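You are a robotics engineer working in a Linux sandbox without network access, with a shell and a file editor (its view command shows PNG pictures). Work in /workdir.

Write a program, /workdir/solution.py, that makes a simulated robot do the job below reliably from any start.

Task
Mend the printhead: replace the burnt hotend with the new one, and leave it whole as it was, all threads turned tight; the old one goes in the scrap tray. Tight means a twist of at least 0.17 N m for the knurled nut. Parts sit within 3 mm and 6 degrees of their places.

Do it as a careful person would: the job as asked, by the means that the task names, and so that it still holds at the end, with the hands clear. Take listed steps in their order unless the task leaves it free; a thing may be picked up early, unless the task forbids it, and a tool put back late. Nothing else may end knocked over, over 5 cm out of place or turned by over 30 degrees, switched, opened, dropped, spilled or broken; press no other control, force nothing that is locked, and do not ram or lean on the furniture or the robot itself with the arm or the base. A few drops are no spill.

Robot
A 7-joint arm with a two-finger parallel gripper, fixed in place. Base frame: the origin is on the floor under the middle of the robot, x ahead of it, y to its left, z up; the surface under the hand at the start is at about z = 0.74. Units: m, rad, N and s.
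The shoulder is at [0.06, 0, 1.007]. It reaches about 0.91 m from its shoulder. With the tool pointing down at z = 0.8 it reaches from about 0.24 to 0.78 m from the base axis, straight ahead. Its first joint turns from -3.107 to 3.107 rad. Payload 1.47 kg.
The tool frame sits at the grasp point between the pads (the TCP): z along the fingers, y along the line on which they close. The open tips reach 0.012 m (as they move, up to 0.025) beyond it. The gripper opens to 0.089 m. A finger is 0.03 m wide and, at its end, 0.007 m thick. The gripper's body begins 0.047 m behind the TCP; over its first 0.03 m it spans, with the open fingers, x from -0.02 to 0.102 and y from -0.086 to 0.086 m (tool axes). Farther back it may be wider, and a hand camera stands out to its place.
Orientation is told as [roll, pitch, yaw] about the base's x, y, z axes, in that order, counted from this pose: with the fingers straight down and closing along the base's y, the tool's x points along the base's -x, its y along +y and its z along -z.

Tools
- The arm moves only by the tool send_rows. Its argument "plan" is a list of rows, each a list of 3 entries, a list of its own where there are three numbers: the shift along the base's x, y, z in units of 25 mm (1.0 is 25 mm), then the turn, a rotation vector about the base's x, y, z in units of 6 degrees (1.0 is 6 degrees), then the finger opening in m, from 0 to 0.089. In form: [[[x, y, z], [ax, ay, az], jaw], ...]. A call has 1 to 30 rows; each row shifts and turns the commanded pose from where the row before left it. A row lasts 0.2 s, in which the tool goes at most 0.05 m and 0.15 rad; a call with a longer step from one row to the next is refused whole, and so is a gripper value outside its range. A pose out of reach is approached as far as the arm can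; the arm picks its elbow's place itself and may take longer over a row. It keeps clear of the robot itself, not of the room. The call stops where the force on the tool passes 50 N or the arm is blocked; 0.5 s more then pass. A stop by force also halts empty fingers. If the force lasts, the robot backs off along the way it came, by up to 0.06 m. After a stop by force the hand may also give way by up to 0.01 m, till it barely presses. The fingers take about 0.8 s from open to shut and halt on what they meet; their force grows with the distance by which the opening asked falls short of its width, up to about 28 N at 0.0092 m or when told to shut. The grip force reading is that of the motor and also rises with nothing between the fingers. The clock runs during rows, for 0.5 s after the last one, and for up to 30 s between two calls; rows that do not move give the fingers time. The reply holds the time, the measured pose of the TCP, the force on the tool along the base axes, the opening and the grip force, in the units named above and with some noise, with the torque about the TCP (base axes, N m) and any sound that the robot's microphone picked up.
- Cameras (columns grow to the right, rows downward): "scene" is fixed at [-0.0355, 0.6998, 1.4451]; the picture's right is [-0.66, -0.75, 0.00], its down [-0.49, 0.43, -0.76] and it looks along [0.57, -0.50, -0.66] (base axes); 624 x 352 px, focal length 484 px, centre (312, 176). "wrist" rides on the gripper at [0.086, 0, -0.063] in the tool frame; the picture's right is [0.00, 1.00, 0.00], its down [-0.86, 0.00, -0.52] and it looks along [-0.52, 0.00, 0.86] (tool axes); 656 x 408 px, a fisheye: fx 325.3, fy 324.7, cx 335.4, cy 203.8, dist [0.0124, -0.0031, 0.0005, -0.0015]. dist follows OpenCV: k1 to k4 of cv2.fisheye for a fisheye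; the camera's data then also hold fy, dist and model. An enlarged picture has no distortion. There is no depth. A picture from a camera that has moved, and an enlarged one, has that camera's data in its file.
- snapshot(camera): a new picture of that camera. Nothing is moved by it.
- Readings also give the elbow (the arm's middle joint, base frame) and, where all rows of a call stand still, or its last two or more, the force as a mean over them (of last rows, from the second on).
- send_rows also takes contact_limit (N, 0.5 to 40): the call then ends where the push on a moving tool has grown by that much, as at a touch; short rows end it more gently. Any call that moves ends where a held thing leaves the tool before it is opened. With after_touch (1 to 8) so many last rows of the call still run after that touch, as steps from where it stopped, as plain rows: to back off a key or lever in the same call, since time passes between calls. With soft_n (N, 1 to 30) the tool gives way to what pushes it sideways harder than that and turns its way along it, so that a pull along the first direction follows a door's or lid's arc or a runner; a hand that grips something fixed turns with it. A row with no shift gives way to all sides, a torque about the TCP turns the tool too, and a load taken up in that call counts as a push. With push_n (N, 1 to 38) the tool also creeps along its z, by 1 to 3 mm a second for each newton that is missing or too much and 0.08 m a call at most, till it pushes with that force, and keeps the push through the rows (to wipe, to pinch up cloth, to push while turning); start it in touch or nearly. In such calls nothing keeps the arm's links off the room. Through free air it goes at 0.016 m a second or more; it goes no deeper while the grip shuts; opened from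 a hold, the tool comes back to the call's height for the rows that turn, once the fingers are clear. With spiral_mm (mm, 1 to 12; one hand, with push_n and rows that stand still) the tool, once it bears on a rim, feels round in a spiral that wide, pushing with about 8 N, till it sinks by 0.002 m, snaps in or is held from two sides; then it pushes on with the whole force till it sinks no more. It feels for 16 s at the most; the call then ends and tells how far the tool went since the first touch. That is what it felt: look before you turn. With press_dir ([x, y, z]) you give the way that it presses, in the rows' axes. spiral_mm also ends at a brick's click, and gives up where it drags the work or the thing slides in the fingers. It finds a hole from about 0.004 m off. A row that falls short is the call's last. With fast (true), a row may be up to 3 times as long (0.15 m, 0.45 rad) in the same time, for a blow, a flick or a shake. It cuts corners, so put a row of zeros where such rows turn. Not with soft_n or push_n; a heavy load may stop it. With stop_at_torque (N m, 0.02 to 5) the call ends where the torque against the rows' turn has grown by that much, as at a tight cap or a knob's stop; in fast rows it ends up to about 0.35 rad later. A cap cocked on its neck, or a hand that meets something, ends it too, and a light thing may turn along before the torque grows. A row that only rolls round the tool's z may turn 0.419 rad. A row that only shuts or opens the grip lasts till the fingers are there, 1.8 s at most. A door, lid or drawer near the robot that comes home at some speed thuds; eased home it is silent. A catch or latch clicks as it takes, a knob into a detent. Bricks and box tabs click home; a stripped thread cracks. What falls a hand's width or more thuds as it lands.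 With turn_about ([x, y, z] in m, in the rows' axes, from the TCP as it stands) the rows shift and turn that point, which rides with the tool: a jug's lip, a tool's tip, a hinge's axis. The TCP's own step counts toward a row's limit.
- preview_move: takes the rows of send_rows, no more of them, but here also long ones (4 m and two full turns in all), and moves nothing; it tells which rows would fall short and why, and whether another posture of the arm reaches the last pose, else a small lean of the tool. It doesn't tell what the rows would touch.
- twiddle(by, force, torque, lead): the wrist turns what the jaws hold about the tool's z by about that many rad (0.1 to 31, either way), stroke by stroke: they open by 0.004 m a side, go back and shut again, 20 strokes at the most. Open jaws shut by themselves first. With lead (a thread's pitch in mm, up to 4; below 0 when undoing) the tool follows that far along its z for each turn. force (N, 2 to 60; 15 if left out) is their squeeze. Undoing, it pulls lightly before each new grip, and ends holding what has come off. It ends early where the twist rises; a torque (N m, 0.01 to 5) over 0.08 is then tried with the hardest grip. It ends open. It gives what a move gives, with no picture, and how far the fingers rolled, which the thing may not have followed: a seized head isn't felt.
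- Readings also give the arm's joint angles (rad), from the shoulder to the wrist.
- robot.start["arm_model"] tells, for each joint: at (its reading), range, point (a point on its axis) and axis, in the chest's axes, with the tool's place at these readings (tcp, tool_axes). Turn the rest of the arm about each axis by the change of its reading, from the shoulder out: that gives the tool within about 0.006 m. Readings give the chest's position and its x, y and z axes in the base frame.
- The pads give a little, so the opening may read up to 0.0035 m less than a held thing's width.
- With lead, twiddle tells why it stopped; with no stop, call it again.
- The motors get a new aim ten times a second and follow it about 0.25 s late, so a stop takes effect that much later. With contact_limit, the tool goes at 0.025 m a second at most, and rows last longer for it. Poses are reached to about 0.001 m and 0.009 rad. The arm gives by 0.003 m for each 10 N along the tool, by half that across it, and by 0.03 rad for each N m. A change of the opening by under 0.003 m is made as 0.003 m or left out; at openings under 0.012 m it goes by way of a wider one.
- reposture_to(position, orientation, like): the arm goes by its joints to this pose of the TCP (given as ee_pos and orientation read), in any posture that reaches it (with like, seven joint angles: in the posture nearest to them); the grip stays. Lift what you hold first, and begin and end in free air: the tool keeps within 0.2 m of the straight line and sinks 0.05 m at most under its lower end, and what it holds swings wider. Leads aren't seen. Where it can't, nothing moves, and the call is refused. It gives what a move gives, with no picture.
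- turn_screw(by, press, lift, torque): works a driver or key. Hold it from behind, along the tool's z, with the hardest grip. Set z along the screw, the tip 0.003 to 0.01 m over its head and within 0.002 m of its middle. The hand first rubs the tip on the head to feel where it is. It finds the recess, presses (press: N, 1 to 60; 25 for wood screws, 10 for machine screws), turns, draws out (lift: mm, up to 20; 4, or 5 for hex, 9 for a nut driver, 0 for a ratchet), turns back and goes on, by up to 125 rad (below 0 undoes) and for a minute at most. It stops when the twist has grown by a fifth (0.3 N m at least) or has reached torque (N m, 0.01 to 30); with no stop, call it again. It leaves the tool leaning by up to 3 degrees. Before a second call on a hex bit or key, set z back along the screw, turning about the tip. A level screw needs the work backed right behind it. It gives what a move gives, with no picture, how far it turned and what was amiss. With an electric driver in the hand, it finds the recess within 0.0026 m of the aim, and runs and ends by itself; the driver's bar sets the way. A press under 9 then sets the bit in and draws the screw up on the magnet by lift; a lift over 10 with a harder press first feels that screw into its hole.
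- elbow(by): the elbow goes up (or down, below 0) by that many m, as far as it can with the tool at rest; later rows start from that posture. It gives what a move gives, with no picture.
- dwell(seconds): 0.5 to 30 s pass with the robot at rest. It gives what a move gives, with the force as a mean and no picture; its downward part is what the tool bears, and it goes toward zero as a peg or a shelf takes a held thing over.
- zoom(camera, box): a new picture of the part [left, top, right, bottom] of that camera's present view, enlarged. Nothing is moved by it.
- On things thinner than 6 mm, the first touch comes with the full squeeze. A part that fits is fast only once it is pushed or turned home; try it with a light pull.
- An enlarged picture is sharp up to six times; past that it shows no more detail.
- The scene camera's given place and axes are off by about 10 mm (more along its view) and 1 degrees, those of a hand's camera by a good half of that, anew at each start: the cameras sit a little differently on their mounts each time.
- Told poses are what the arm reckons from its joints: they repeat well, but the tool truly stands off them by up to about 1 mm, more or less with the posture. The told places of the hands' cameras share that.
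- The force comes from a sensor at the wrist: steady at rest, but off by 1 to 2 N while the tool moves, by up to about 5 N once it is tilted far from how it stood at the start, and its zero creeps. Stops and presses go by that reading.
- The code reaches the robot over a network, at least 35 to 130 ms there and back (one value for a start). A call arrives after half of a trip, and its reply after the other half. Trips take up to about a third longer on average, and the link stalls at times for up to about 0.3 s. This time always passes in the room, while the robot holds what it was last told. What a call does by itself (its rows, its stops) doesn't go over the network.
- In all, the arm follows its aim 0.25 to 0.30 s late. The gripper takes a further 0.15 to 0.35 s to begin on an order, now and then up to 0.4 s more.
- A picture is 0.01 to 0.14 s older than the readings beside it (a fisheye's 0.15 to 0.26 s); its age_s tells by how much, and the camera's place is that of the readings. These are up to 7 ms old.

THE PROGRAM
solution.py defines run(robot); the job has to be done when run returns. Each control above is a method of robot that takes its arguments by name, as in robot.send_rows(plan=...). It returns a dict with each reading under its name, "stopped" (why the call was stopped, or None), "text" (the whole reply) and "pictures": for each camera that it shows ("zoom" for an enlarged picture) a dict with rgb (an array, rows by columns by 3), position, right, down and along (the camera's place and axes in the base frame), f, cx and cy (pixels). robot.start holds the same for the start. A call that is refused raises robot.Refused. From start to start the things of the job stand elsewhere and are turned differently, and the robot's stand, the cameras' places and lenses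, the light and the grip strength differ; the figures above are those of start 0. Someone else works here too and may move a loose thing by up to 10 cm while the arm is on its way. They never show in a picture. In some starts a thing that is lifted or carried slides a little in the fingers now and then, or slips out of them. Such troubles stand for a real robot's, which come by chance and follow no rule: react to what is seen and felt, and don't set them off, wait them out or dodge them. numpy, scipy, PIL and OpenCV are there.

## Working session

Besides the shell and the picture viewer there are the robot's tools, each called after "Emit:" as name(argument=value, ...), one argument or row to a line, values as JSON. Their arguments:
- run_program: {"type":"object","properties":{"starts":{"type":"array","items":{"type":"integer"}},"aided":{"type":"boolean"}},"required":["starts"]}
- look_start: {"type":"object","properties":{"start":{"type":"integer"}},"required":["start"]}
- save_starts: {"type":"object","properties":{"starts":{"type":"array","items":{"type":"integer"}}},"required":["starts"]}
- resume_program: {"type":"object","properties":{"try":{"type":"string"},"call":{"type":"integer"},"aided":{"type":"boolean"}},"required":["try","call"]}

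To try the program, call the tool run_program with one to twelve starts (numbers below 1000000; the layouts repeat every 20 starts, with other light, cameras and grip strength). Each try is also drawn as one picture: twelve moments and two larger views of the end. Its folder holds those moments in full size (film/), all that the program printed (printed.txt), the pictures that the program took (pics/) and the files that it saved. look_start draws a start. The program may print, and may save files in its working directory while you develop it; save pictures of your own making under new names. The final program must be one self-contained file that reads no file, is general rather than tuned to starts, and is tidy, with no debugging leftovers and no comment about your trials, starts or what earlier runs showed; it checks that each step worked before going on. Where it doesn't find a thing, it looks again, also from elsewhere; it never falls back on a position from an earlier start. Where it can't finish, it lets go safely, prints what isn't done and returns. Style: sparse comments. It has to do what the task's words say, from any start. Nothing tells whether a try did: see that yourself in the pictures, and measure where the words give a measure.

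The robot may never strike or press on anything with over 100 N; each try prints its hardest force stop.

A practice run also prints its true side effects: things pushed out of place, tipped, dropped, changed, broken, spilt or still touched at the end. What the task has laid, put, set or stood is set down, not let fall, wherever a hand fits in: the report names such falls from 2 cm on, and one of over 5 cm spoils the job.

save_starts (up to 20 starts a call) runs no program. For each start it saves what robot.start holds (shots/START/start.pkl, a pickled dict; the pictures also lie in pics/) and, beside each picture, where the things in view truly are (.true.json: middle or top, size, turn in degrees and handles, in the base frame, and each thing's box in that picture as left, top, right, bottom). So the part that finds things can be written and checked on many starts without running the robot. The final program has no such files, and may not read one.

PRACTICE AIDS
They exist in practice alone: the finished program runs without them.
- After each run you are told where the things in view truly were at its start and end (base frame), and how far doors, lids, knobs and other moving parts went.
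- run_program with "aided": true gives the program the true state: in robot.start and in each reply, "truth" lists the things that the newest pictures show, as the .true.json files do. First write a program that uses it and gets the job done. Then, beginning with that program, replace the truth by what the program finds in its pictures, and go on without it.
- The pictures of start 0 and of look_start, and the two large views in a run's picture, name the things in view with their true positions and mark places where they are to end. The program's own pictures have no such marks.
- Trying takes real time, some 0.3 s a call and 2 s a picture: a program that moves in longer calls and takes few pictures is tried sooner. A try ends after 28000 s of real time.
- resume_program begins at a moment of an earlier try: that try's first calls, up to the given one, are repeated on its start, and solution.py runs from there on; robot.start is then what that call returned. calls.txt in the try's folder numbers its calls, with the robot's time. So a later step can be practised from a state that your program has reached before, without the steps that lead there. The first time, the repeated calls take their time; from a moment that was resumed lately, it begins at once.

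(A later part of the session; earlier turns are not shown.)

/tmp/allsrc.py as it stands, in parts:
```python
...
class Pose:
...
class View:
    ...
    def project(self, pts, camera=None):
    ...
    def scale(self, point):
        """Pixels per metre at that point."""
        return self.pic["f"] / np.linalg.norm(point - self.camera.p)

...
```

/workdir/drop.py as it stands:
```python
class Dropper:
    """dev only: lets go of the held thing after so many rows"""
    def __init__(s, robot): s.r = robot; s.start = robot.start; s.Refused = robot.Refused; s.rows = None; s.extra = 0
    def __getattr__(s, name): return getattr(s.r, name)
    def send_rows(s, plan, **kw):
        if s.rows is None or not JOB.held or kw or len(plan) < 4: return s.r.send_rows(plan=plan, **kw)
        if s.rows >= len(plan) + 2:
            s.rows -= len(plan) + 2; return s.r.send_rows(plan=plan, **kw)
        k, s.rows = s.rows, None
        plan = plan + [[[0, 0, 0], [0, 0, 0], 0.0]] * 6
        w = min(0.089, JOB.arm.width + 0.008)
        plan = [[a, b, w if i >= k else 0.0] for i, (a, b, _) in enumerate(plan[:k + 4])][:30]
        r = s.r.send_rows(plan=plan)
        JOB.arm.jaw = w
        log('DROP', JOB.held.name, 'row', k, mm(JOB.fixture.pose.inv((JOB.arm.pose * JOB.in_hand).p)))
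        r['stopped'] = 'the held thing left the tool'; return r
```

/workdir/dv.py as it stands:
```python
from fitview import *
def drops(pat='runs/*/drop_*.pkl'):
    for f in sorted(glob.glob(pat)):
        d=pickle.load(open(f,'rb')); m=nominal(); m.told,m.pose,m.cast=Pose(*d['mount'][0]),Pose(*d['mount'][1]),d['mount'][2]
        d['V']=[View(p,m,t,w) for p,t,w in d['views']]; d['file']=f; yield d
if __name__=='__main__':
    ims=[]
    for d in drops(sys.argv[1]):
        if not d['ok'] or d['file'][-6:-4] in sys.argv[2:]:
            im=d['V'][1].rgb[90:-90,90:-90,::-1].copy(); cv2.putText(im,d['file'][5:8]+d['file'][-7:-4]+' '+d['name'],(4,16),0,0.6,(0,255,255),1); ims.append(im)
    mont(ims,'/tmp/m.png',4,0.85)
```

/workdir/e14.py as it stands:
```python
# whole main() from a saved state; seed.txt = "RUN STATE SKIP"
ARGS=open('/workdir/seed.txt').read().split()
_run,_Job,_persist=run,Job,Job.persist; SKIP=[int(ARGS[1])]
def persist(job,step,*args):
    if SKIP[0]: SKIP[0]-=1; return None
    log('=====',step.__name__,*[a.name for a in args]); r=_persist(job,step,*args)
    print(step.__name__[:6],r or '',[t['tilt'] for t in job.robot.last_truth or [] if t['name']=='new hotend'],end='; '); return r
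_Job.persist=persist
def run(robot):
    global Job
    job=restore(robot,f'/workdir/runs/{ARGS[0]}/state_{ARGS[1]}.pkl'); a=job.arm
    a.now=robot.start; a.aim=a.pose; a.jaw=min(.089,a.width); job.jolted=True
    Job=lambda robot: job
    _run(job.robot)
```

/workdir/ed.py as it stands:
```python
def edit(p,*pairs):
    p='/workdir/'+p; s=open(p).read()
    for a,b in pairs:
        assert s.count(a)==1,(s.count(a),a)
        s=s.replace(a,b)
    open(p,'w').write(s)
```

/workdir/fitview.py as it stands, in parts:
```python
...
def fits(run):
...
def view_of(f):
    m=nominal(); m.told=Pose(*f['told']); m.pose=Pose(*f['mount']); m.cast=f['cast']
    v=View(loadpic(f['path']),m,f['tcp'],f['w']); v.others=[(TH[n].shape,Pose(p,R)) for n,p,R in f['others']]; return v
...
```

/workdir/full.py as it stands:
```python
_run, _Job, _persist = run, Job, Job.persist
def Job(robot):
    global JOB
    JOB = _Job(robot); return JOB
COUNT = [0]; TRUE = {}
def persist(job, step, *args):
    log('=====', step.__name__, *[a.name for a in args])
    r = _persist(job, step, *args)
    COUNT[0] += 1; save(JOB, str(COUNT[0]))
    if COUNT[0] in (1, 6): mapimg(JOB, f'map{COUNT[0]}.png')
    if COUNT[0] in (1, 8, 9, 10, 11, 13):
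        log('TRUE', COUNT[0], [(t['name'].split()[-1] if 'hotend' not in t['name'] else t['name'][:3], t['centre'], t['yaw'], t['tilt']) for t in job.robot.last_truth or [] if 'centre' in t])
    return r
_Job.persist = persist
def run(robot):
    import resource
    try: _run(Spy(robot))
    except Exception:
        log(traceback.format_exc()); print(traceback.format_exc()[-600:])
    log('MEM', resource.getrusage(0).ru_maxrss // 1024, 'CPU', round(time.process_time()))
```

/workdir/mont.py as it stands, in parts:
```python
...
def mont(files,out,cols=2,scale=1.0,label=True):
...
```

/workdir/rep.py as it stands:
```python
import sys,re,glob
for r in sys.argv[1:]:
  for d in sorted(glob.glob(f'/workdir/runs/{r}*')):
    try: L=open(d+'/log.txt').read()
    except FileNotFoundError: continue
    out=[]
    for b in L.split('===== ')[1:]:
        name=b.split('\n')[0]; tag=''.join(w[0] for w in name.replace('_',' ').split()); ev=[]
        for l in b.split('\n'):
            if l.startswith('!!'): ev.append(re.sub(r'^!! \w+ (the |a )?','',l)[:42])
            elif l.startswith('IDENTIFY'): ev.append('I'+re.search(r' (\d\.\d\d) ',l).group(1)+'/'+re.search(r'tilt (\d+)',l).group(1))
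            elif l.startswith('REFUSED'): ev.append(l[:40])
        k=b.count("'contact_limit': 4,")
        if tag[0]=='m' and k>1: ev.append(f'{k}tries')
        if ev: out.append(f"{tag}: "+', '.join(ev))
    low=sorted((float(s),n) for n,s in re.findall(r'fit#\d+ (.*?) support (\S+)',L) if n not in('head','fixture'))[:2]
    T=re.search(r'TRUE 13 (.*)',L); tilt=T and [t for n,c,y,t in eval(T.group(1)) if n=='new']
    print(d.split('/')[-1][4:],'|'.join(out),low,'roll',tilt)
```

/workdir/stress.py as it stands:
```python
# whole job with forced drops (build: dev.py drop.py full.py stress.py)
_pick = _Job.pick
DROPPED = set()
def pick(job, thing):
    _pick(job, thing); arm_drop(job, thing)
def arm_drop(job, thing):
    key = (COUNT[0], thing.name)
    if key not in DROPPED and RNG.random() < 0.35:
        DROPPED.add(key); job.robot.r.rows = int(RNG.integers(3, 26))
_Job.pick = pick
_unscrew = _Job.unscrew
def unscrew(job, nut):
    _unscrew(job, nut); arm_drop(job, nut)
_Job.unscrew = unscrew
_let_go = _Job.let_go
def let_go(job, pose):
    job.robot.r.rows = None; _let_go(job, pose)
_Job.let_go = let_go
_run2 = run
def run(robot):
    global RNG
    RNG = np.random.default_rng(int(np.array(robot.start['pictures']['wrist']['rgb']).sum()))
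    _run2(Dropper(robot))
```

```bash
cd /workdir && grep -E "=====|fit#.* fan (\(held\) )?support|!!|IDENT" runs/068_start141/log.txt | sed 's/ \[[0-9., -]*\] yaw [-0-9.]* tilt [0-9.]* fx//' | cut -c1-120; echo; grep -E "=====|fit#.* fan (\(held\) )?support|!!|IDENT" runs/054_start141/log.txt | sed 's/ \[[0-9., -]*\] yaw [-0-9.]* tilt [0-9.]* fx//' | cut -c1-120 | grep -v =====; grep -n "def fan_shape" -A16 src/shapes.py
```

```text
===== hotend_disturbed
===== take_off fan cover
===== take_off fan
    fit#590 fan support 0.96 [-0.3, 0.6, 45.6] yaw 90.2 tilt 0.4
    fit#593 fan support 0.92 [-0.6, 0.6, 45.7] yaw 90.3 tilt 0.3
    fit#603 fan (held) support 0.88 [-4.5, -133.0, 28.8] yaw 179.8 tilt 0.5
===== take_off clamp
===== mount new hotend
===== mount clamp
===== mount fan
    fit#697 fan support 0.98 [-6.1, -131.1, -0.6] yaw 179.8 tilt 0.2
    fit#700 fan support 0.97 [-6.3, -131.1, -0.4] yaw 179.8 tilt 0.3
    fit#711 fan (held) support 0.86 [0.5, 0.8, 57.2] yaw -0.2 tilt 0.4
    fit#720 fan support 0.94 [-1.2, 1.0, 46.0] yaw -0.0 tilt 0.6
===== mount fan cover
===== hotend_disturbed
===== screw_on right nut
===== screw_on left nut

    fit#272 fan support 0.89 [0.3, 0.1, 45.7] yaw 0.0 tilt 0.4
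    fit#275 fan support 0.87 [0.0, 0.3, 45.9] yaw 0.1 tilt 0.3
!! Setback the fan slipped out of the fingers
IDENTIFY fan 0.96 fx [38.6, -83.5, -1.0] yaw 110.5 tilt 0.4 truth ([38.6, -83.2, 7.0], 0) err 0.5 17s
    fit#294 fan support 0.96 [38.0, -83.9, -0.8] yaw -69.6 tilt 0.3
    fit#297 fan support 0.95 [38.5, -84.0, -0.9] yaw -69.5 tilt 0.2
    fit#307 fan (held) support 0.95 [-3.5, -115.7, 30.7] yaw -45.4 tilt 0.2
    fit#437 fan support 0.96 [-3.5, -114.9, -0.8] yaw -45.4 tilt 0.3
    fit#440 fan support 0.92 [-3.3, -114.6, -0.6] yaw -45.4 tilt 0.4
    fit#451 fan (held) support 0.91 [-0.3, -0.2, 56.3] yaw 90.2 tilt 0.4
    fit#460 fan support 0.95 [0.3, 0.7, 45.4] yaw 89.9 tilt 0.6
!! Setback the fan cover slipped out of the fingers
IDENTIFY fan cover 0.56 fx [-8.5, 30.8, 29.4] yaw 9.4 tilt 87.0 truth ([-10.9, -86.1, 23.0], 90) err 90.1 45s
IDENTIFY fan cover 0.57 fx [-18.2, -60.5, 48.4] yaw -102.9 tilt 105.9 truth ([-10.9, -86.1, 23.0], 90) err 28.7 30s
IDENTIFY fan cover 0.58 fx [6.0, -60.2, 46.2] yaw -84.6 tilt 107.2 truth ([-10.9, -86.1, 23.0], 90) err 35.7 38s
IDENTIFY fan cover 0.90 fx [-11.7, -93.9, 23.0] yaw 171.3 tilt 90.0 truth ([-10.9, -86.1, 23.0], 90) err 0.4 34s
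70:def fan_shape():
71-    s = Shape()
72-    s.prism(outline(39.7, 39.7, 2.8), 0, 15)
73-    s.ring(circle(18.6, n=32), 15)
74-    s.spot("dark", level(circle(13, n=8), 13))
75-    s.spot("pale", level(circle(3, n=4), 13))
76-    s.spot("mat", level(circle(40, n=8), 0))
77-    return s
78-
79-
80-def nut_shape():
81-    s = Shape()
82-    s.cylinder(12.4, 3.3, 13.6)
83-    s.cylinder(7, 0, 3.3)
84-    for z in (0, 14):
85-        s.ring(circle(3.4, n=14), z)
86-    s.spot("brass", level(circle(8, n=8), 12))
```

```bash
cd /workdir && cat > t41.py <<'EOF'
from fitview import *
ims=[]
for run in ('064_start1033','064_start1041','068_start141'):
    F=[f for f in fits(run) if f['name']=='fan' and not f['held']]
    for f in (F[0],F[-1]):
        v=view_of(f); p=Pose(*f['pose']); c=v.project(p((0,0,0.01))).astype(int); h=int(v.scale(p.p)*0.035)
        im=v.rgb[max(0,c[1]-h):c[1]+h,max(0,c[0]-h):c[0]+h,::-1]; im=cv2.resize(im,(400,400)); im=(255*(im/255.)**0.6).astype(np.uint8); ims.append(im)
mont(ims,'/tmp/fit.png',3)
EOF
python3 t41.py
```

```text
(no output)
```

View /tmp/fit.png

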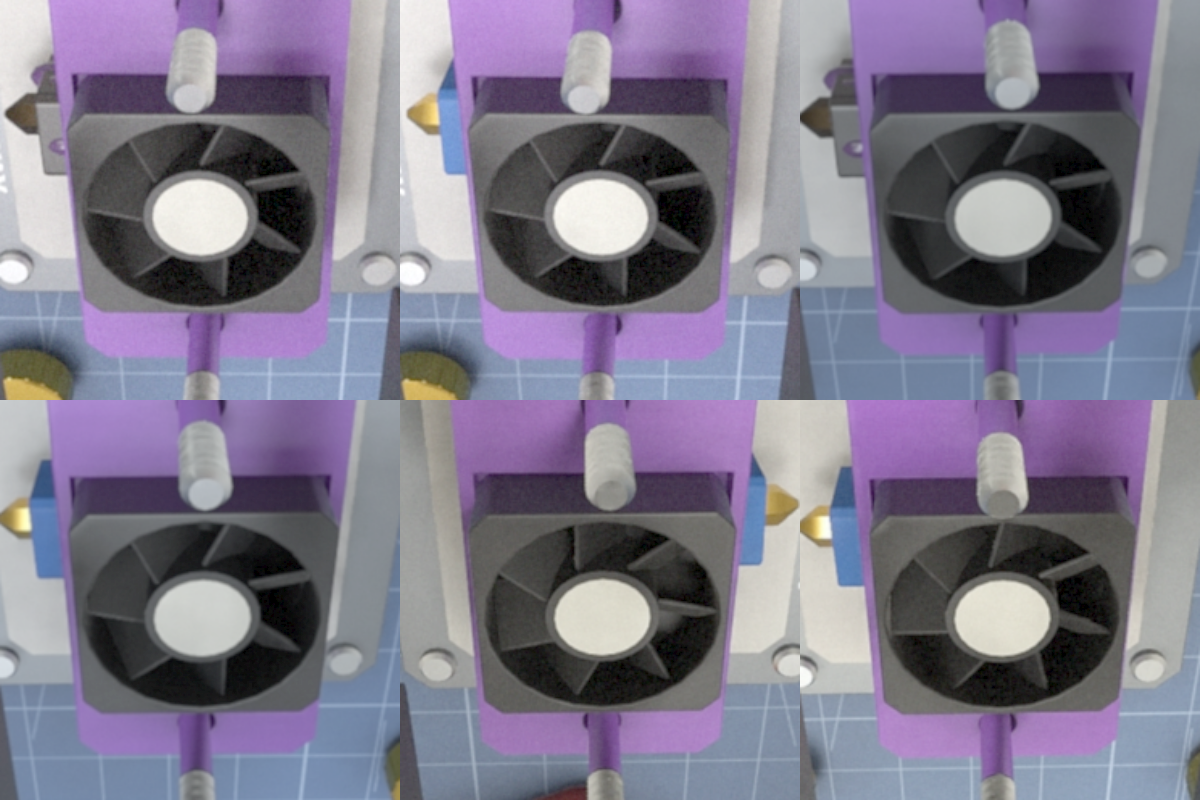

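```bash
cd /workdir
python3 - <<'EOF'
from ed import edit
edit('full.py',("""    if COUNT[0] in (1, 8, 9, 10, 11, 13):
""","""    if COUNT[0] in (1, 8, 9, 10, 11) or COUNT[0] >= 13:
"""))
edit('rep.py',("T=re.search(r'TRUE 13 (.*)',L); tilt=T and [t for n,c,y,t in eval(T.group(1)) if n=='new']","T=re.findall(r'TRUE [12]\\d (.*)',L); tilt=T and [t for n,c,y,t in eval(T[-1]) if n=='new']"),
("if tag[0]=='m' and k>1: ev.append(f'{k}tries')","if tag[0]=='m' and k>{'mc':3,'mfc':2}.get(tag,1): ev.append(f'{k}tries')\n        if tag=='hd' and 'fit#' in b: ev.append(re.findall(r'tilt (\\S+)',b)[-1])"))
EOF
python3 build.py dev.py drop.py full.py stress.py
```

```text
(no output)
```

Emit:
run_program(
  starts=[151,152,153,154,155,156,157,158],
  aided=true,
)

```text
start 151: the program ran to its end; ended at 1636 s after 1043 calls; force stops 0; side effects: none; picture: runs/069_start151/film.png
truly, at the start (base frame, m): new hotend middle [0.195, 0.355, 0.751], turned 51.0 degrees; purple clamp middle [0.209, 0.52, 0.774], turned -45.0 degrees; black fan middle [0.209, 0.52, 0.793], turned -45.0 degrees; grey fan cover middle [0.209, 0.52, 0.798], turned -45.0 degrees; knurled nut middle [0.185, 0.543, 0.813], turned -45.0 degrees; knurled nut middle [0.232, 0.496, 0.813], turned -45.0 degrees; burnt hotend middle [0.203, 0.514, 0.769], turned -45.0 degrees; scrap tray top [0.135, 0.762, 0.744], turned -26.0 degrees; leaflet middle [0.381, 0.574, 0.873], turned -39.0 degrees
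truly, at the end (base frame, m): new hotend middle [0.204, 0.515, 0.769], turned -45.0 degrees; purple clamp middle [0.209, 0.52, 0.774], turned -45.0 degrees; black fan middle [0.209, 0.52, 0.793], turned -45.0 degrees; grey fan cover middle [0.209, 0.52, 0.798], turned -45.0 degrees; knurled nut middle [0.185, 0.543, 0.813], turned -55.0 degrees; knurled nut middle [0.232, 0.496, 0.813], turned 83.0 degrees; burnt hotend middle [0.132, 0.767, 0.755], turned 156.0 degrees; scrap tray top [0.135, 0.762, 0.744], turned -26.0 degrees; leaflet middle [0.381, 0.574, 0.873], turned -39.0 degrees; scrap tray middle [0.135, 0.762, 0.753], turned -26.0 degrees
The hotend is replaced and both nuts are tight.

start 152: the program ran to its end; ended at 1552 s after 1001 calls; force stops 0; side effects: none; picture: runs/069_start152/film.png
truly, at the start (base frame, m): new hotend middle [0.42, -0.341, 0.751], turned -25.0 degrees; purple clamp middle [0.414, -0.244, 0.774], turned -135.0 degrees; black fan middle [0.414, -0.244, 0.793], turned -135.0 degrees; grey fan cover middle [0.414, -0.244, 0.798], turned -135.0 degrees; knurled nut middle [0.437, -0.221, 0.813], turned -135.0 degrees; knurled nut middle [0.39, -0.267, 0.813], turned -135.0 degrees; burnt hotend middle [0.408, -0.239, 0.769], turned -135.0 degrees; scrap tray top [0.498, -0.034, 0.744], turned -158.0 degrees; scrap tray middle [0.498, -0.034, 0.753], turned -158.0 degrees
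truly, at the end (base frame, m): new hotend middle [0.408, -0.238, 0.769], turned -135.0 degrees; purple clamp middle [0.414, -0.245, 0.774], turned -135.0 degrees; black fan middle [0.414, -0.245, 0.793], turned -135.0 degrees; grey fan cover middle [0.414, -0.244, 0.798], turned -135.0 degrees; knurled nut middle [0.437, -0.221, 0.813], turned 175.0 degrees; knurled nut middle [0.39, -0.267, 0.813], turned 156.0 degrees; burnt hotend middle [0.498, -0.033, 0.755], turned 97.0 degrees; scrap tray top [0.498, -0.034, 0.744], turned -158.0 degrees; leaflet middle [0.536, -0.438, 0.873], turned -135.0 degrees; scrap tray middle [0.498, -0.034, 0.753], turned -158.0 degrees
The hotend is replaced and both nuts are tight.

start 153: the program ran to its end; ended at 2196 s after 1011 calls; force stops 0; side effects: ph nut1 on the floor; picture: runs/069_start153/film.png
truly, at the start (base frame, m): new hotend middle [0.573, 0.2, 0.751], turned 42.0 degrees; purple clamp middle [0.565, 0.07, 0.774], turned -90.0 degrees; black fan middle [0.565, 0.07, 0.793], turned -90.0 degrees; grey fan cover middle [0.565, 0.07, 0.798], turned -90.0 degrees; knurled nut middle [0.565, 0.103, 0.813], turned -90.0 degrees; knurled nut middle [0.565, 0.037, 0.813], turned -90.0 degrees; burnt hotend middle [0.558, 0.07, 0.769], turned -90.0 degrees; scrap tray top [0.58, 0.319, 0.744], turned -74.0 degrees; leaflet middle [0.789, 0.119, 0.873], turned -93.0 degrees
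truly, at the end (base frame, m): new hotend middle [0.558, 0.07, 0.769], turned -90.0 degrees; purple clamp middle [0.565, 0.07, 0.774], turned -90.0 degrees; black fan middle [0.565, 0.071, 0.793], turned -90.0 degrees; grey fan cover middle [0.565, 0.07, 0.798], turned -90.0 degrees; knurled nut middle [0.505, -0.031, 0.747], turned -110.0 degrees; burnt hotend middle [0.576, 0.319, 0.755], turned 0.0 degrees; scrap tray top [0.58, 0.319, 0.744], turned -74.0 degrees; leaflet middle [0.789, 0.119, 0.873], turned -93.0 degrees; scrap tray middle [0.58, 0.319, 0.753], turned -74.0 degrees
Stopped: the right nut was not found. Not done: screw the right nut on tight; screw the left nut on tight.

start 154: the program ran to its end; ended at 2042 s after 836 calls; force stops 0; side effects: none; picture: runs/069_start154/film.png
truly, at the start (base frame, m): new hotend middle [0.374, 0.16, 0.751], turned -177.0 degrees; purple clamp middle [0.465, 0.27, 0.774], turned -90.0 degrees; black fan middle [0.465, 0.27, 0.793], turned -90.0 degrees; grey fan cover middle [0.465, 0.27, 0.798], turned -90.0 degrees; knurled nut middle [0.465, 0.303, 0.813], turned -90.0 degrees; knurled nut middle [0.465, 0.237, 0.813], turned -90.0 degrees; burnt hotend middle [0.458, 0.27, 0.769], turned -90.0 degrees; scrap tray top [0.409, 0.51, 0.744], turned -98.0 degrees
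truly, at the end (base frame, m): new hotend middle [0.374, 0.16, 0.751], turned -177.0 degrees; purple clamp middle [0.465, 0.27, 0.774], turned -90.0 degrees; black fan middle [0.464, 0.284, 0.803], turned 170.0 degrees; grey fan cover middle [0.428, 0.082, 0.748], turned -90.0 degrees; knurled nut middle [0.35, 0.355, 0.747], turned -137.0 degrees; knurled nut middle [0.462, 0.37, 0.747], turned -128.0 degrees; burnt hotend middle [0.458, 0.269, 0.769], turned -89.0 degrees; scrap tray top [0.409, 0.51, 0.744], turned -98.0 degrees; leaflet middle [0.672, 0.211, 0.873], turned -89.0 degrees; scrap tray middle [0.409, 0.51, 0.753], turned -98.0 degrees
Stopped: the fan was not found. Not done: take off the fan; take off the clamp; put the burnt hotend in the scrap tray; fit the new hotend; fit the clamp; fit the fan; fit the fan cover; check the hotend; screw the right nut on tight; screw the left nut on tight.

start 155: the program ran to its end; ended at 1103 s after 751 calls; force stops 0; side effects: none; picture: runs/069_start155/film.png
truly, at the start (base frame, m): new hotend middle [0.556, -0.091, 0.751], turned -39.0 degrees; purple clamp middle [0.465, 0.17, 0.774], turned -90.0 degrees; black fan middle [0.465, 0.17, 0.793], turned -90.0 degrees; grey fan cover middle [0.465, 0.17, 0.798], turned -90.0 degrees; knurled nut middle [0.465, 0.203, 0.813], turned -90.0 degrees; knurled nut middle [0.465, 0.137, 0.813], turned -90.0 degrees; burnt hotend middle [0.458, 0.17, 0.769], turned -90.0 degrees; scrap tray top [0.388, 0.381, 0.744], turned -82.0 degrees; scrap tray middle [0.388, 0.381, 0.753], turned -82.0 degrees
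truly, at the end (base frame, m): new hotend middle [0.458, 0.169, 0.769], turned -90.0 degrees; purple clamp middle [0.466, 0.17, 0.774], turned -90.0 degrees; black fan middle [0.466, 0.171, 0.793], turned -90.0 degrees; grey fan cover middle [0.465, 0.17, 0.798], turned -90.0 degrees; knurled nut middle [0.465, 0.203, 0.813], turned -144.0 degrees; knurled nut middle [0.465, 0.137, 0.813], turned -136.0 degrees; burnt hotend middle [0.362, 0.369, 0.755], turned 161.0 degrees; scrap tray top [0.388, 0.38, 0.744], turned -82.0 degrees; leaflet middle [0.672, 0.183, 0.873], turned -89.0 degrees; scrap tray middle [0.388, 0.38, 0.753], turned -82.0 degrees
The hotend is replaced and both nuts are tight.

start 156: the program ran to its end; ended at 1498 s after 995 calls; force stops 0; side effects: none; picture: runs/069_start156/film.png
truly, at the start (base frame, m): new hotend middle [0.158, 0.462, 0.751], turned -91.0 degrees; purple clamp middle [0.244, 0.555, 0.774], turned -45.0 degrees; black fan middle [0.244, 0.555, 0.793], turned -45.0 degrees; grey fan cover middle [0.244, 0.555, 0.798], turned -45.0 degrees; knurled nut middle [0.221, 0.578, 0.813], turned -45.0 degrees; knurled nut middle [0.267, 0.532, 0.813], turned -45.0 degrees; burnt hotend middle [0.239, 0.55, 0.769], turned -45.0 degrees; scrap tray top [0.108, 0.644, 0.744], turned -73.0 degrees; scrap tray middle [0.108, 0.644, 0.753], turned -73.0 degrees; leaflet middle [0.382, 0.719, 0.873], turned -45.0 degrees
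truly, at the end (base frame, m): new hotend middle [0.239, 0.55, 0.769], turned -45.0 degrees; purple clamp middle [0.244, 0.555, 0.774], turned 135.0 degrees; black fan middle [0.244, 0.555, 0.793], turned -45.0 degrees; grey fan cover middle [0.243, 0.555, 0.798], turned -45.0 degrees; knurled nut middle [0.221, 0.578, 0.813], turned -97.0 degrees; knurled nut middle [0.267, 0.532, 0.813], turned -102.0 degrees; burnt hotend middle [0.107, 0.651, 0.755], turned 1.0 degrees; scrap tray top [0.107, 0.644, 0.744], turned -73.0 degrees; leaflet middle [0.382, 0.719, 0.873], turned -45.0 degrees; scrap tray middle [0.107, 0.644, 0.753], turned -73.0 degrees
The hotend is replaced and both nuts are tight.

start 157: the program ran to its end; ended at 1380 s after 833 calls; force stops 0; side effects: none; picture: runs/069_start157/film.png
truly, at the start (base frame, m): new hotend middle [0.397, 0.086, 0.751], turned -123.0 degrees; purple clamp middle [0.515, 0.12, 0.774], turned -90.0 degrees; black fan middle [0.515, 0.12, 0.793], turned -90.0 degrees; grey fan cover middle [0.515, 0.12, 0.798], turned -90.0 degrees; knurled nut middle [0.515, 0.153, 0.813], turned -90.0 degrees; knurled nut middle [0.515, 0.087, 0.813], turned -90.0 degrees; burnt hotend middle [0.508, 0.12, 0.769], turned -90.0 degrees; scrap tray top [0.582, 0.378, 0.744], turned -103.0 degrees; leaflet middle [0.701, 0.0, 0.873], turned -78.0 degrees
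truly, at the end (base frame, m): new hotend middle [0.508, 0.12, 0.769], turned -90.0 degrees; purple clamp middle [0.516, 0.12, 0.774], turned -90.0 degrees; black fan middle [0.516, 0.12, 0.793], turned -90.0 degrees; grey fan cover middle [0.515, 0.12, 0.798], turned -90.0 degrees; knurled nut middle [0.515, 0.153, 0.813], turned -138.0 degrees; knurled nut middle [0.515, 0.087, 0.813], turned -157.0 degrees; burnt hotend middle [0.585, 0.377, 0.755], turned -28.0 degrees; scrap tray top [0.582, 0.378, 0.744], turned -103.0 degrees; leaflet middle [0.701, 0.0, 0.873], turned -78.0 degrees; scrap tray middle [0.582, 0.378, 0.753], turned -103.0 degrees
The hotend is replaced and both nuts are tight.

start 158: the program ran to its end; ended at 1356 s after 830 calls; force stops 0; side effects: none; picture: runs/069_start158/film.png
truly, at the start (base frame, m): new hotend middle [0.623, 0.131, 0.751], turned -78.0 degrees; purple clamp middle [0.597, 0.272, 0.774], turned -45.0 degrees; grey fan cover middle [0.597, 0.272, 0.798], turned -45.0 degrees; knurled nut middle [0.574, 0.296, 0.813], turned -45.0 degrees; knurled nut middle [0.621, 0.249, 0.813], turned -45.0 degrees; burnt hotend middle [0.592, 0.267, 0.769], turned -45.0 degrees; scrap tray top [0.393, 0.401, 0.744], turned -48.0 degrees; orange filament spool middle [0.173, 0.598, 0.816], turned -40.0 degrees; blue rail middle [0.059, 0.613, 0.758], turned -47.0 degrees; scrap tray middle [0.393, 0.401, 0.753], turned -48.0 degrees
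truly, at the end (base frame, m): new hotend middle [0.593, 0.268, 0.769], turned 135.0 degrees; purple clamp middle [0.598, 0.272, 0.774], turned -45.0 degrees; black fan middle [0.598, 0.272, 0.793], turned 45.0 degrees; grey fan cover middle [0.598, 0.272, 0.798], turned -45.0 degrees; knurled nut middle [0.574, 0.296, 0.813], turned -57.0 degrees; knurled nut middle [0.621, 0.249, 0.813], turned -53.0 degrees; burnt hotend middle [0.355, 0.429, 0.755], turned 130.0 degrees; scrap tray top [0.393, 0.401, 0.744], turned -48.0 degrees; leaflet middle [0.754, 0.44, 0.873], turned -44.0 degrees; scrap tray middle [0.393, 0.401, 0.753], turned -48.0 degrees
The hotend is replaced and both nuts are tight.
```

```bash
cd /workdir; python3 rep.py 069 | sed 's/ slipped out of the fingers/ SLIP/g; s/I0.00\/0, /0 /g' | cut -c1-500
```

```text
start151 dbh: burnt hotend SLIP, I0.83/0, burnt hotend SLIP, 0 0 0 0 0 0 I0.92/14|mc: 4tries|mf: I0.96/0|sorn: right nut SLIP, 0 I0.48/103, 0 I0.43/63, I0.68/90, I0.57/94, I0.36/90, 0 I0.46/65, I0.37/90, I0.60/75, 0 right nut SLIP, I0.88/0 [(0.19, 'fan'), (0.26, 'fan')] roll [1]
start152 tof: fan SLIP, I0.88/0|dbh: burnt hotend SLIP, I0.50/0, 0 0 0 0 I0.52/0, 0 I0.92/2, fingers had no room at the burnt hotend|mnh: 2tries|mf: fan SLIP, I0.96/14|hd: 1.0|sorn: I0.87/0, right nut SLIP, I0.80/180 [(0.18, 'right nut'), (0.22, 'right nut')] roll [1]
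start153 mnh: new hotend SLIP, I0.90/12|sorn: right nut SLIP, I0.52/101, I0.46/74, I0.52/70, 0 I0.52/105, I0.42/81, 0 0 0 0 0 I0.49/65, right nut was not found, I0.56/60, I0.53/101, 0 0 I0.45/74, 0 0 I0.53/101, I0.48/72, I0.52/106, I0.56/72, I0.51/72, right nut was not found, 0 0 0 I0.49/68, 0 0 I0.49/59, I0.65/60, 0 0 0 0 right nut was not found, I0.44/79, I0.42/74, I0.51/101, I0.49/72, I0.52/107, 0 I0.48/72, I0.44/65, 0 0 I0.56/78, 0 right nut was not found, I0.44/75, I0.50/78, I0.50/76, I0.50
start154 tof: fan SLIP, 0 I0.47/180, 0 I0.54/92, 0 0 0 0 0 0 I0.43/90, 0 fan was not found, I0.61/88, 0 I0.54/92, I0.47/105, I0.54/98, I0.55/86, I0.55/95, I0.55/87, I0.44/93, 0 I0.52/100, 0 fan was not found, I0.51/78, I0.59/168, I0.45/97, 0 0 0 I0.54/94, 0 0 0 I0.53/90, 0 I0.54/91, fan was not found, I0.44/89, 0 0 0 I0.54/108, 0 I0.53/95, I0.52/85, I0.51/165, I0.50/91, I0.52/78, 0 fan was not found, I0.55/150, 0 I0.38/90, 0 0 0 I0.45/180, 0 I0.51/91, 0 I0.39/90, 0 fan was not found, 0 I0.51/172
start155 toc: clamp SLIP, I0.95/0|dbh: burnt hotend SLIP, I0.88/8|mnh: 2tries [(0.53, 'scrap tray'), (0.77, 'right nut (held)')] roll [3]
start156 toc: clamp SLIP, I0.96/157|dbh: burnt hotend SLIP, I0.89/29|mnh: 3tries|mc: clamp SLIP, I0.92/14, clamp SLIP, I0.93/7|hd: 0.9|sorn: right nut SLIP, I0.86/0|soln: left nut SLIP, I0.85/0 [(0.52, 'right nut'), (0.56, 'burnt hotend (held)')] roll [2]
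start157 torn: right nut SLIP, I0.57/22, 0 I0.47/75, 0 I0.65/9, 0 0 0 I0.46/71, 0 0 0 right nut was not found, I0.90/0|toc: clamp SLIP, I0.97/0|mfc: fan cover SLIP, I0.95/0|hd: 3.2 [(0.59, 'right nut'), (0.79, 'new hotend (held)')] roll [2]
start158 toc: clamp SLIP, I0.95/0|dbh: burnt hotend SLIP, I0.61/0, 0 0 0 I0.57/0, I0.91/5|mnh: new hotend SLIP, 0 0 I0.92/43, new hotend was not gripped well, I0.82/20|mf: fan SLIP, I0.88/0|hd: 2.4 [(0.54, 'scrap tray'), (0.55, 'scrap tray')] roll [178]
```

```bash
cd /workdir && grep -E "DROP|IDENTIFY" runs/069_start154/log.txt | head -8 | cut -c1-200; sed -n '/^def best_shift/,$p' src/vision.py; cat > t42.py <<'EOF'
from dv import *
ims=[]
for pat in sys.argv[1:]:
  for d in drops(pat):
    c=np.array(d['truth']['centre'])
    for v in d['V'][1:]:
        x,y=v.project(c).astype(int); h=int(v.scale(c)*0.05)
        im=cv2.getRectSubPix(v.rgb[...,::-1].copy(),(2*h,2*h),(float(x),float(y))); im=cv2.resize(im,(400,400)); im=(255*(im/255.)**0.7).astype(np.uint8)
        cv2.putText(im,d['file'][5:8]+d['file'][-7:-4],(4,16),0,0.6,(0,255,255),1); ims.append(im)
    print(d['file'],d['truth'],np.round(d['last'],3))
mont(ims,'/tmp/fit.png',4)
EOF
python3 t42.py 'runs/069_start154/drop_0[0-3].pkl' | cut -c1-300
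```

```text
DROP fan row 3 [-0.2, 0.1, 85.6]
IDENTIFY fan 0.00 fx [20.0, 2.0, 58.0] yaw 90.2 tilt 0.0 truth ([-14.3, -1.0, 63.0], 116) err 34.3 9s
IDENTIFY fan 0.47 fx [174.8, 55.2, 15.0] yaw 14.9 tilt 180.0 truth ([-14.3, -1.0, 63.0], 116) err 189.3 15s
IDENTIFY fan 0.00 fx [-18.0, 6.0, 54.0] yaw 90.2 tilt 0.0 truth ([-14.3, -1.0, 63.0], 116) err 7.1 22s
IDENTIFY fan 0.54 fx [-22.9, -36.4, 69.4] yaw -87.2 tilt 92.9 truth ([-14.3, -1.0, 63.0], 116) err 27.8 26s
IDENTIFY fan 0.00 fx [-296.0, -26.0, 8.0] yaw 90.2 tilt 0.0 truth ([-14.3, -1.0, 63.0], 116) err 281.8 11s
IDENTIFY fan 0.00 fx [-302.0, -62.0, 8.0] yaw 90.2 tilt 0.0 truth ([-14.3, -1.0, 63.0], 116) err 287.9 18s
IDENTIFY fan 0.00 fx [-186.0, -80.0, 12.0] yaw 90.2 tilt 0.0 truth ([-14.3, -1.0, 63.0], 116) err 172.0 18s
def best_shift(view, shape, poses, shifts, others=()):
    """The best of the poses under the best of the shifts, and its edge score."""
    scores = np.array([view.edge_score(shape, pose, shifts, others) for pose in poses])
    i, j = np.unravel_index(scores.argmax(), scores.shape)
    return poses[i].shifted(shifts[j]), scores[i, j]


def hunt(view, shape, places, yaws):
    """The likeliest upright poses at those places as (score, pose), the best first."""
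    pts, near = shape.spots[shape.colour], cv2.dilate(view.colours[shape.colour], np.ones((9, 9)))
    reach = np.linalg.norm(pts[:, :2], axis=1).min()
    probes = level(circle(reach, n=6), pts[:, 2].mean())
    places = places[view.sample(near, view.project(places[:, None] + probes)).max(1) > 0.4]
    if not len(places):
        return []
    scores = np.array([view.colour_score(shape, at(yaw=yaw), places) for yaw in yaws])
    gap = yaws[1] - yaws[0] if len(yaws) > 1 else 0.0
    found = []
    for _ in range(10):
        i, j = np.unravel_index(scores.argmax(), scores.shape)
        if scores[i, j] < 0.12:
            break
        poses = [at(*places[j], yaws[i] + turn) for turn in np.unique(np.linspace(-gap, gap, 7))]
        pose, edges = best_shift(view, shape, poses, grid(9 * MM, 1.5 * MM))
        found.append((view.colour_score(shape, pose)[0] * edges, pose))
        scores[np.ix_(np.abs(wrap(yaws - yaws[i])) <= 1.5 * gap,
                      np.linalg.norm(places - places[j], axis=1) < 14 * MM)] = 0
    return sorted(found, key=lambda f: -f[0])


def identify(views, thing, place, clearance, others, seats):
    """The support and the pose of the thing about that place, whichever way it lies.

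    clearance tells how far points are above what lies under them.
    """
    shape, coarse = thing.shape, [view.halved for view in views]

    def best(turns, centre, shifts):
        found = []
        for R in turns:
            pose = Pose(centre - R @ shape.middle, R)
            offsets = shifts - np.outer(clearance(pose(shape.outside) + shifts[:, None]).min(1), Z)
            colours = np.max([view.colour_score(shape, pose, offsets) for view in coarse], 0)
            scores = sum(view.edge_score(shape, pose, offsets) for view in coarse) * colours ** 0.25
            found.append((scores.max(), pose.shifted(offsets[scores.argmax()])))
        return [pose for _, pose in sorted(found, key=lambda f: -f[0])[:2]]

    def best_fit(poses, fit):
        for pose in poses:
            pose = refine(views, shape, pose, ANYHOW, others)
            for pose, bonus in ((pose, 0), (slide(views, shape, thing.levelled(pose), others), 0.07)):
                if np.mean(clearance(pose(shape.outside)) < -5 * MM) < 0.12:
                    hits = np.concatenate([view.hits(shape, pose, others) for view in views])
                    fit = max(fit, ((hits + bonus - 0.5).sum(), hits.mean(), pose), key=lambda f: f[0])
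        return fit

    def showing(shape, pose):
        return max(view.share(shape, pose, shape.colour)[0] for view in coarse)

    tips = [np.zeros(3)] + [(*xy, 0) for angle, n in ((9, 6), (18, 12), (27, 12)) for xy in circle(angle * DEG, n=n)]
    starts = list(seats)
    for up in thing.ups:
        yaws = np.arange(0, 2 * PI / (len(thing.symmetries) if up[2] else 1), 10 * DEG)
        turns = [rot(z=yaw) @ righting(up) for yaw in yaws]
        for pose in best(turns, place, grid(30 * MM, 2.5 * MM)):
            turns = [rot(*tip) @ rot(z=yaw * DEG) @ pose.R for tip in tips for yaw in (-5, 0, 5)]
            starts += best(turns, pose(shape.middle), grid(9 * MM, 1.5 * MM))
    fit = best_fit([refine(coarse, shape, pose, ANYHOW, others) for pose in starts], (0, 0, None))
    _, support, pose = best_fit([fit[2] * alias for alias in thing.aliases if fit[2]], fit)
    if pose and showing(shape, pose) < 0.2:
        support *= 0 if thing.double and showing(thing.double, pose) > 0.5 else 0.8
    return support, pose


def calibrate(views, shape, pose):
    """Fits the camera's mount and the pose of a fixed shape that all the views show."""
    mount, drift = views[0].mount, np.zeros(12)
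    prior = np.array([0.02, 0.02, 0.0002, 0.0005, 0.0005, 0.1, 0.01, 0.01, 0.01, 0.02, 0.02, 0.02])
    for k in range(12):
        reach, rows = max(2.0, 2.5 * MM * views[0].scale(pose.p) * 0.75 ** k), []
        for view in views:
            m = view.match(shape, pose, (), reach)
            if m:
                def pixels(d):
                    return view.project(pose.moved(d[:6])(m[0]), view.tool * mount.pose.moved(d[6:]))
                rows.append((jacobian(pixels, m[1], 12), m[2], m[3]))
        if not rows:
            break
        step = solve(rows, reach, prior, drift)
        pose, mount.pose, drift = pose.moved(step[:6]), mount.pose.moved(step[6:]), drift + step
    return pose


def fit_mount(views, shape, rough):
    """Calibrates the views' mount, starting from the likeliest heights; gives the support and the shape's pose."""
    mount, starts, fits = views[0].mount, [], []
    poses = [rough.turned(a * DEG) for a in (-3, 0, 3)]
    # Each view places the shape off by the mount's error, which turns with the tool.
    A = np.concatenate([np.c_[np.eye(2), -view.tool.R[:2, :2]] for view in views])
    for dz in np.arange(-21, 22, 3) * MM:
        mount.pose = mount.told.shifted((0, 0, dz))
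        seen, scores = zip(*(best_shift(view, shape, poses, grid(30 * MM, 1.5 * MM)) for view in views))
        x = np.linalg.lstsq(A, np.concatenate([pose.p[:2] for pose in seen]), rcond=None)[0]
        yaw = rough.yaw + np.median([wrap(pose.yaw - rough.yaw) for pose in seen])
        starts.append((sum(scores), at(*x[:2], TABLE, yaw), mount.told.shifted((*x[2:], dz))))
    for _, pose, mount.pose in sorted(starts, key=lambda s: -s[0])[:3]:
        for turn in (0, PI, PI):
            pose = calibrate(views, shape, pose.turned(turn))
            fits.append((np.mean([view.support(shape, pose) for view in views]), pose, mount.pose))
    support, pose, mount.pose = max(fits, key=lambda fit: fit[0])
    return support, at(*pose.p[:2], TABLE, pose.yaw)
runs/069_start154/drop_00.pkl {'name': 'black fan', 'centre': [0.464, 0.284, 0.803], 'size': [0.04, 0.04, 0.015], 'yaw': 170.0, 'tilt': 116, 'foot_top_z': [0.774, 0.831]} [0.467 0.25  0.798]
runs/069_start154/drop_01.pkl {'name': 'black fan', 'centre': [0.464, 0.284, 0.803], 'size': [0.04, 0.04, 0.015], 'yaw': 170.0, 'tilt': 116, 'foot_top_z': [0.774, 0.831]} [0.518 0.095 0.748]
runs/069_start154/drop_02.pkl {'name': 'black fan', 'centre': [0.464, 0.284, 0.803], 'size': [0.04, 0.04, 0.015], 'yaw': 170.0, 'tilt': 116, 'foot_top_z': [0.774, 0.831]} [0.471 0.288 0.794]
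runs/069_start154/drop_03.pkl {'name': 'black fan', 'centre': [0.464, 0.284, 0.803], 'size': [0.04, 0.04, 0.015], 'yaw': 170.0, 'tilt': 116, 'foot_top_z': [0.774, 0.831]} [0.437 0.278 0.785]
```

View /tmp/fit.png

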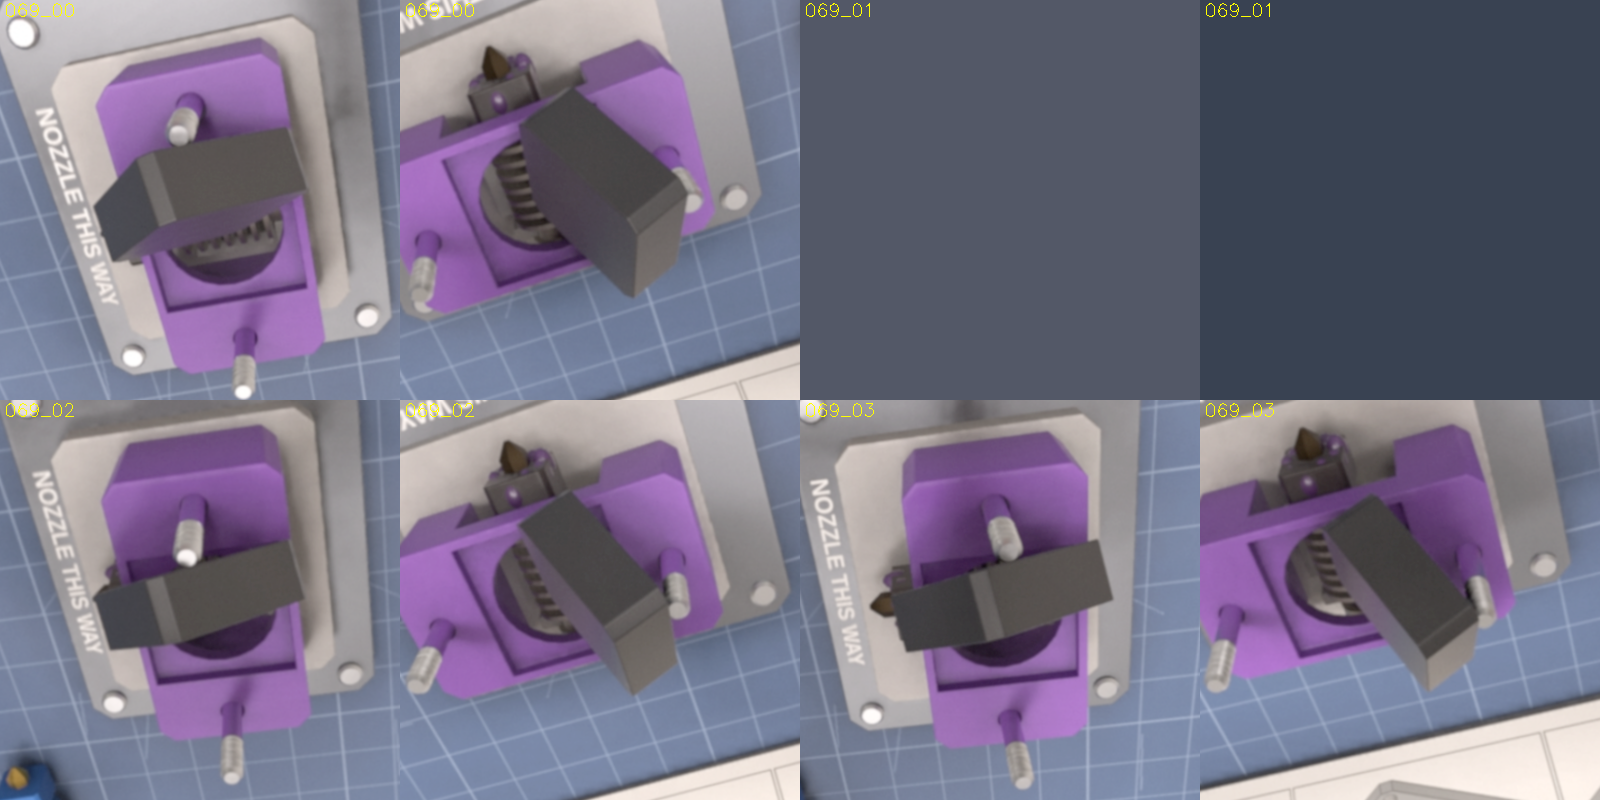

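```bash
cd /workdir && sed -n 1,95p src/geometry.py; cat src/head.py; grep -E "DROP|IDENTIFY" runs/051_start123/log.txt | awk '/DROP fan row/{f=1} f' | head -5 | cut -c1-160; ls runs/051_start123/drop_* | head -30 | tr '\n' ' '; cat t31.py
```

```text
# Geometry

def rot(x=0.0, y=0.0, z=0.0):
    return Rotation.from_rotvec((x, y, z)).as_matrix()


def rotvec(matrix):
    return Rotation.from_matrix(matrix).as_rotvec()


def righting(direction):
    """The shortest turn that points a direction straight up."""
    axis = np.cross(direction, Z)
    size = np.linalg.norm(axis)
    return rot(*(axis / size if size > 1e-6 else Y) * np.arctan2(size, direction[2]))


def wrap(angle):
    return (angle + PI) % (2 * PI) - PI


def azimuth(p):
    return np.arctan2(p[1], p[0])


def grid(reach, step):
    a = np.arange(-round(reach / step), round(reach / step) + 1) * step
    return np.array([(x, y, 0) for x in a for y in a])


class Pose:
    def __init__(self, p=(0, 0, 0), R=np.eye(3)):
        self.p, self.R = np.array(p, float), np.array(R, float)

    def __call__(self, pts):
        return np.asarray(pts, float) @ self.R.T + self.p

    def __mul__(self, other):
        return Pose(self(other.p), self.R @ other.R)

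    @property
    def inv(self):
        return Pose(-self.R.T @ self.p, self.R.T)

    @property
    def yaw(self):
        return np.arctan2(self.R[1, 0] - self.R[0, 1], self.R[0, 0] + self.R[1, 1])

    @property
    def tilt(self):
        return np.arccos(np.clip(self.R[2, 2], -1, 1))

    def shifted(self, d):
        return Pose(self.p + d, self.R)

    def raised(self, dz):
        return self.shifted((0, 0, dz))

    def turned(self, angle):
        return Pose(self.p, rot(z=angle) @ self.R)

    def moved(self, d):
        """Shifted by d[:3] and turned about its own origin by d[3:], both in base axes."""
        return Pose(self.p + d[:3], rot(*d[3:]) @ self.R)

    def to(self, other):
        """The move that leads to the other pose."""
        return np.r_[other.p - self.p, rotvec(other.R @ self.R.T)]


def at(x=0.0, y=0.0, z=0.0, yaw=0.0):
    return Pose((x, y, z), rot(z=yaw))


def outline(lx, ly, cut=0.0, x=0.0, y=0.0):
    a, b = lx / 2, ly / 2
    pts = [(a, b - cut), (a - cut, b), (cut - a, b), (-a, b - cut),
           (-a, cut - b), (cut - a, -b), (a - cut, -b), (a, cut - b)]
    return np.array(pts if cut else pts[::2]) + (x, y)


def circle(r, x=0.0, y=0.0, n=24):
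    a = np.arange(n) * 2 * PI / n
    return np.c_[x + r * np.cos(a), y + r * np.sin(a)]


def level(poly, z):
    return np.c_[poly, np.full(len(poly), z)]


class Shape:
    """Convex solids, their edges and some coloured spots; built in mm, kept in m."""

    def __init__(self):
        self.hulls, self.faces, self.rounds, self.spots = [], [], [], {}
"""Replaces the printhead's burnt hotend. Things are found by fitting edge models to the pictures."""
from collections import deque
from contextlib import suppress
from functools import cached_property, lru_cache
from itertools import product

import cv2
import numpy as np
from scipy import ndimage
from scipy.spatial import ConvexHull
from scipy.spatial.distance import cdist
from scipy.spatial.transform import Rotation

PI = np.pi
MM = 0.001
DEG = PI / 180
TABLE = 0.74
X, Y, Z = np.eye(3)


class Unfinished(Exception):
    """The job cannot go on."""


class Setback(Exception):
    """A step failed and may be tried again."""


class Blocked(Setback):
    """The arm did not get where it was sent."""
DROP fan row 9 [162.9, -35.2, 10.2]
IDENTIFY fan 0.59 fx [-2.1, 0.3, 74.2] yaw 163.5 tilt 99.3 truth ([14.9, -2.2, 63.0], 64) err 10.0 10s
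IDENTIFY fan 0.52 fx [-3.3, -4.7, 70.6] yaw -158.5 tilt 86.6 truth ([14.9, -2.2, 63.0], 64) err 9.7 11s
IDENTIFY fan 0.53 fx [175.3, 54.0, 15.0] yaw -68.7 tilt 180.0 truth ([14.9, -2.2, 63.0], 64) err 153.4 10s
IDENTIFY fan 0.60 fx [8.9, -8.5, 72.2] yaw 62.6 tilt 146.6 truth ([14.9, -2.2, 63.0], 64) err 4.7 8s
runs/051_start123/drop_00.pkl runs/051_start123/drop_01.pkl runs/051_start123/drop_02.pkl runs/051_start123/drop_03.pkl runs/051_start123/drop_04.pkl runs/051_start123/drop_05.pkl runs/051_start123/drop_06.pkl runs/051_start123/drop_07.pkl runs/051_start123/drop_08.pkl runs/051_start123/drop_09.pkl runs/051_start123/drop_10.pkl runs/051_start123/drop_11.pkl runs/051_start123/drop_12.pkl runs/051_start123/drop_13.pkl runs/051_start123/drop_14.pkl runs/051_start123/drop_15.pkl runs/051_start123/drop_16.pkl runs/051_start123/drop_17.pkl runs/051_start123/drop_18.pkl runs/051_start123/drop_19.pkl runs/051_start123/drop_20.pkl runs/051_start123/drop_21.pkl runs/051_start123/drop_22.pkl runs/051_start123/drop_23.pkl runs/051_start123/drop_24.pkl runs/051_start123/drop_25.pkl runs/051_start123/drop_26.pkl runs/051_start123/drop_27.pkl runs/051_start123/drop_28.pkl runs/051_start123/drop_29.pkl from t19 import *
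for f in sys.argv[1:]:
    d=next(drops(f)); job,t=setup(d); V=d['V'][1:]; place=np.array(d['last'])
    job.travel=lambda *a:None; it=iter(V); job.look=lambda *a:next(it); job.lookout=lambda *a:None; job.bench.update=lambda *a:None; t.last=job.fixture.pose
    print([x.name for x in job.recheck(V,place)])
    s,p=job.recognise(t,place); print(round(s,2),p and ((p(t.shape.middle)-d['truth']['centre'])*1e3).round(1),p and p.tilt/DEG,[x.name for x in job.things if not x.pose])
```

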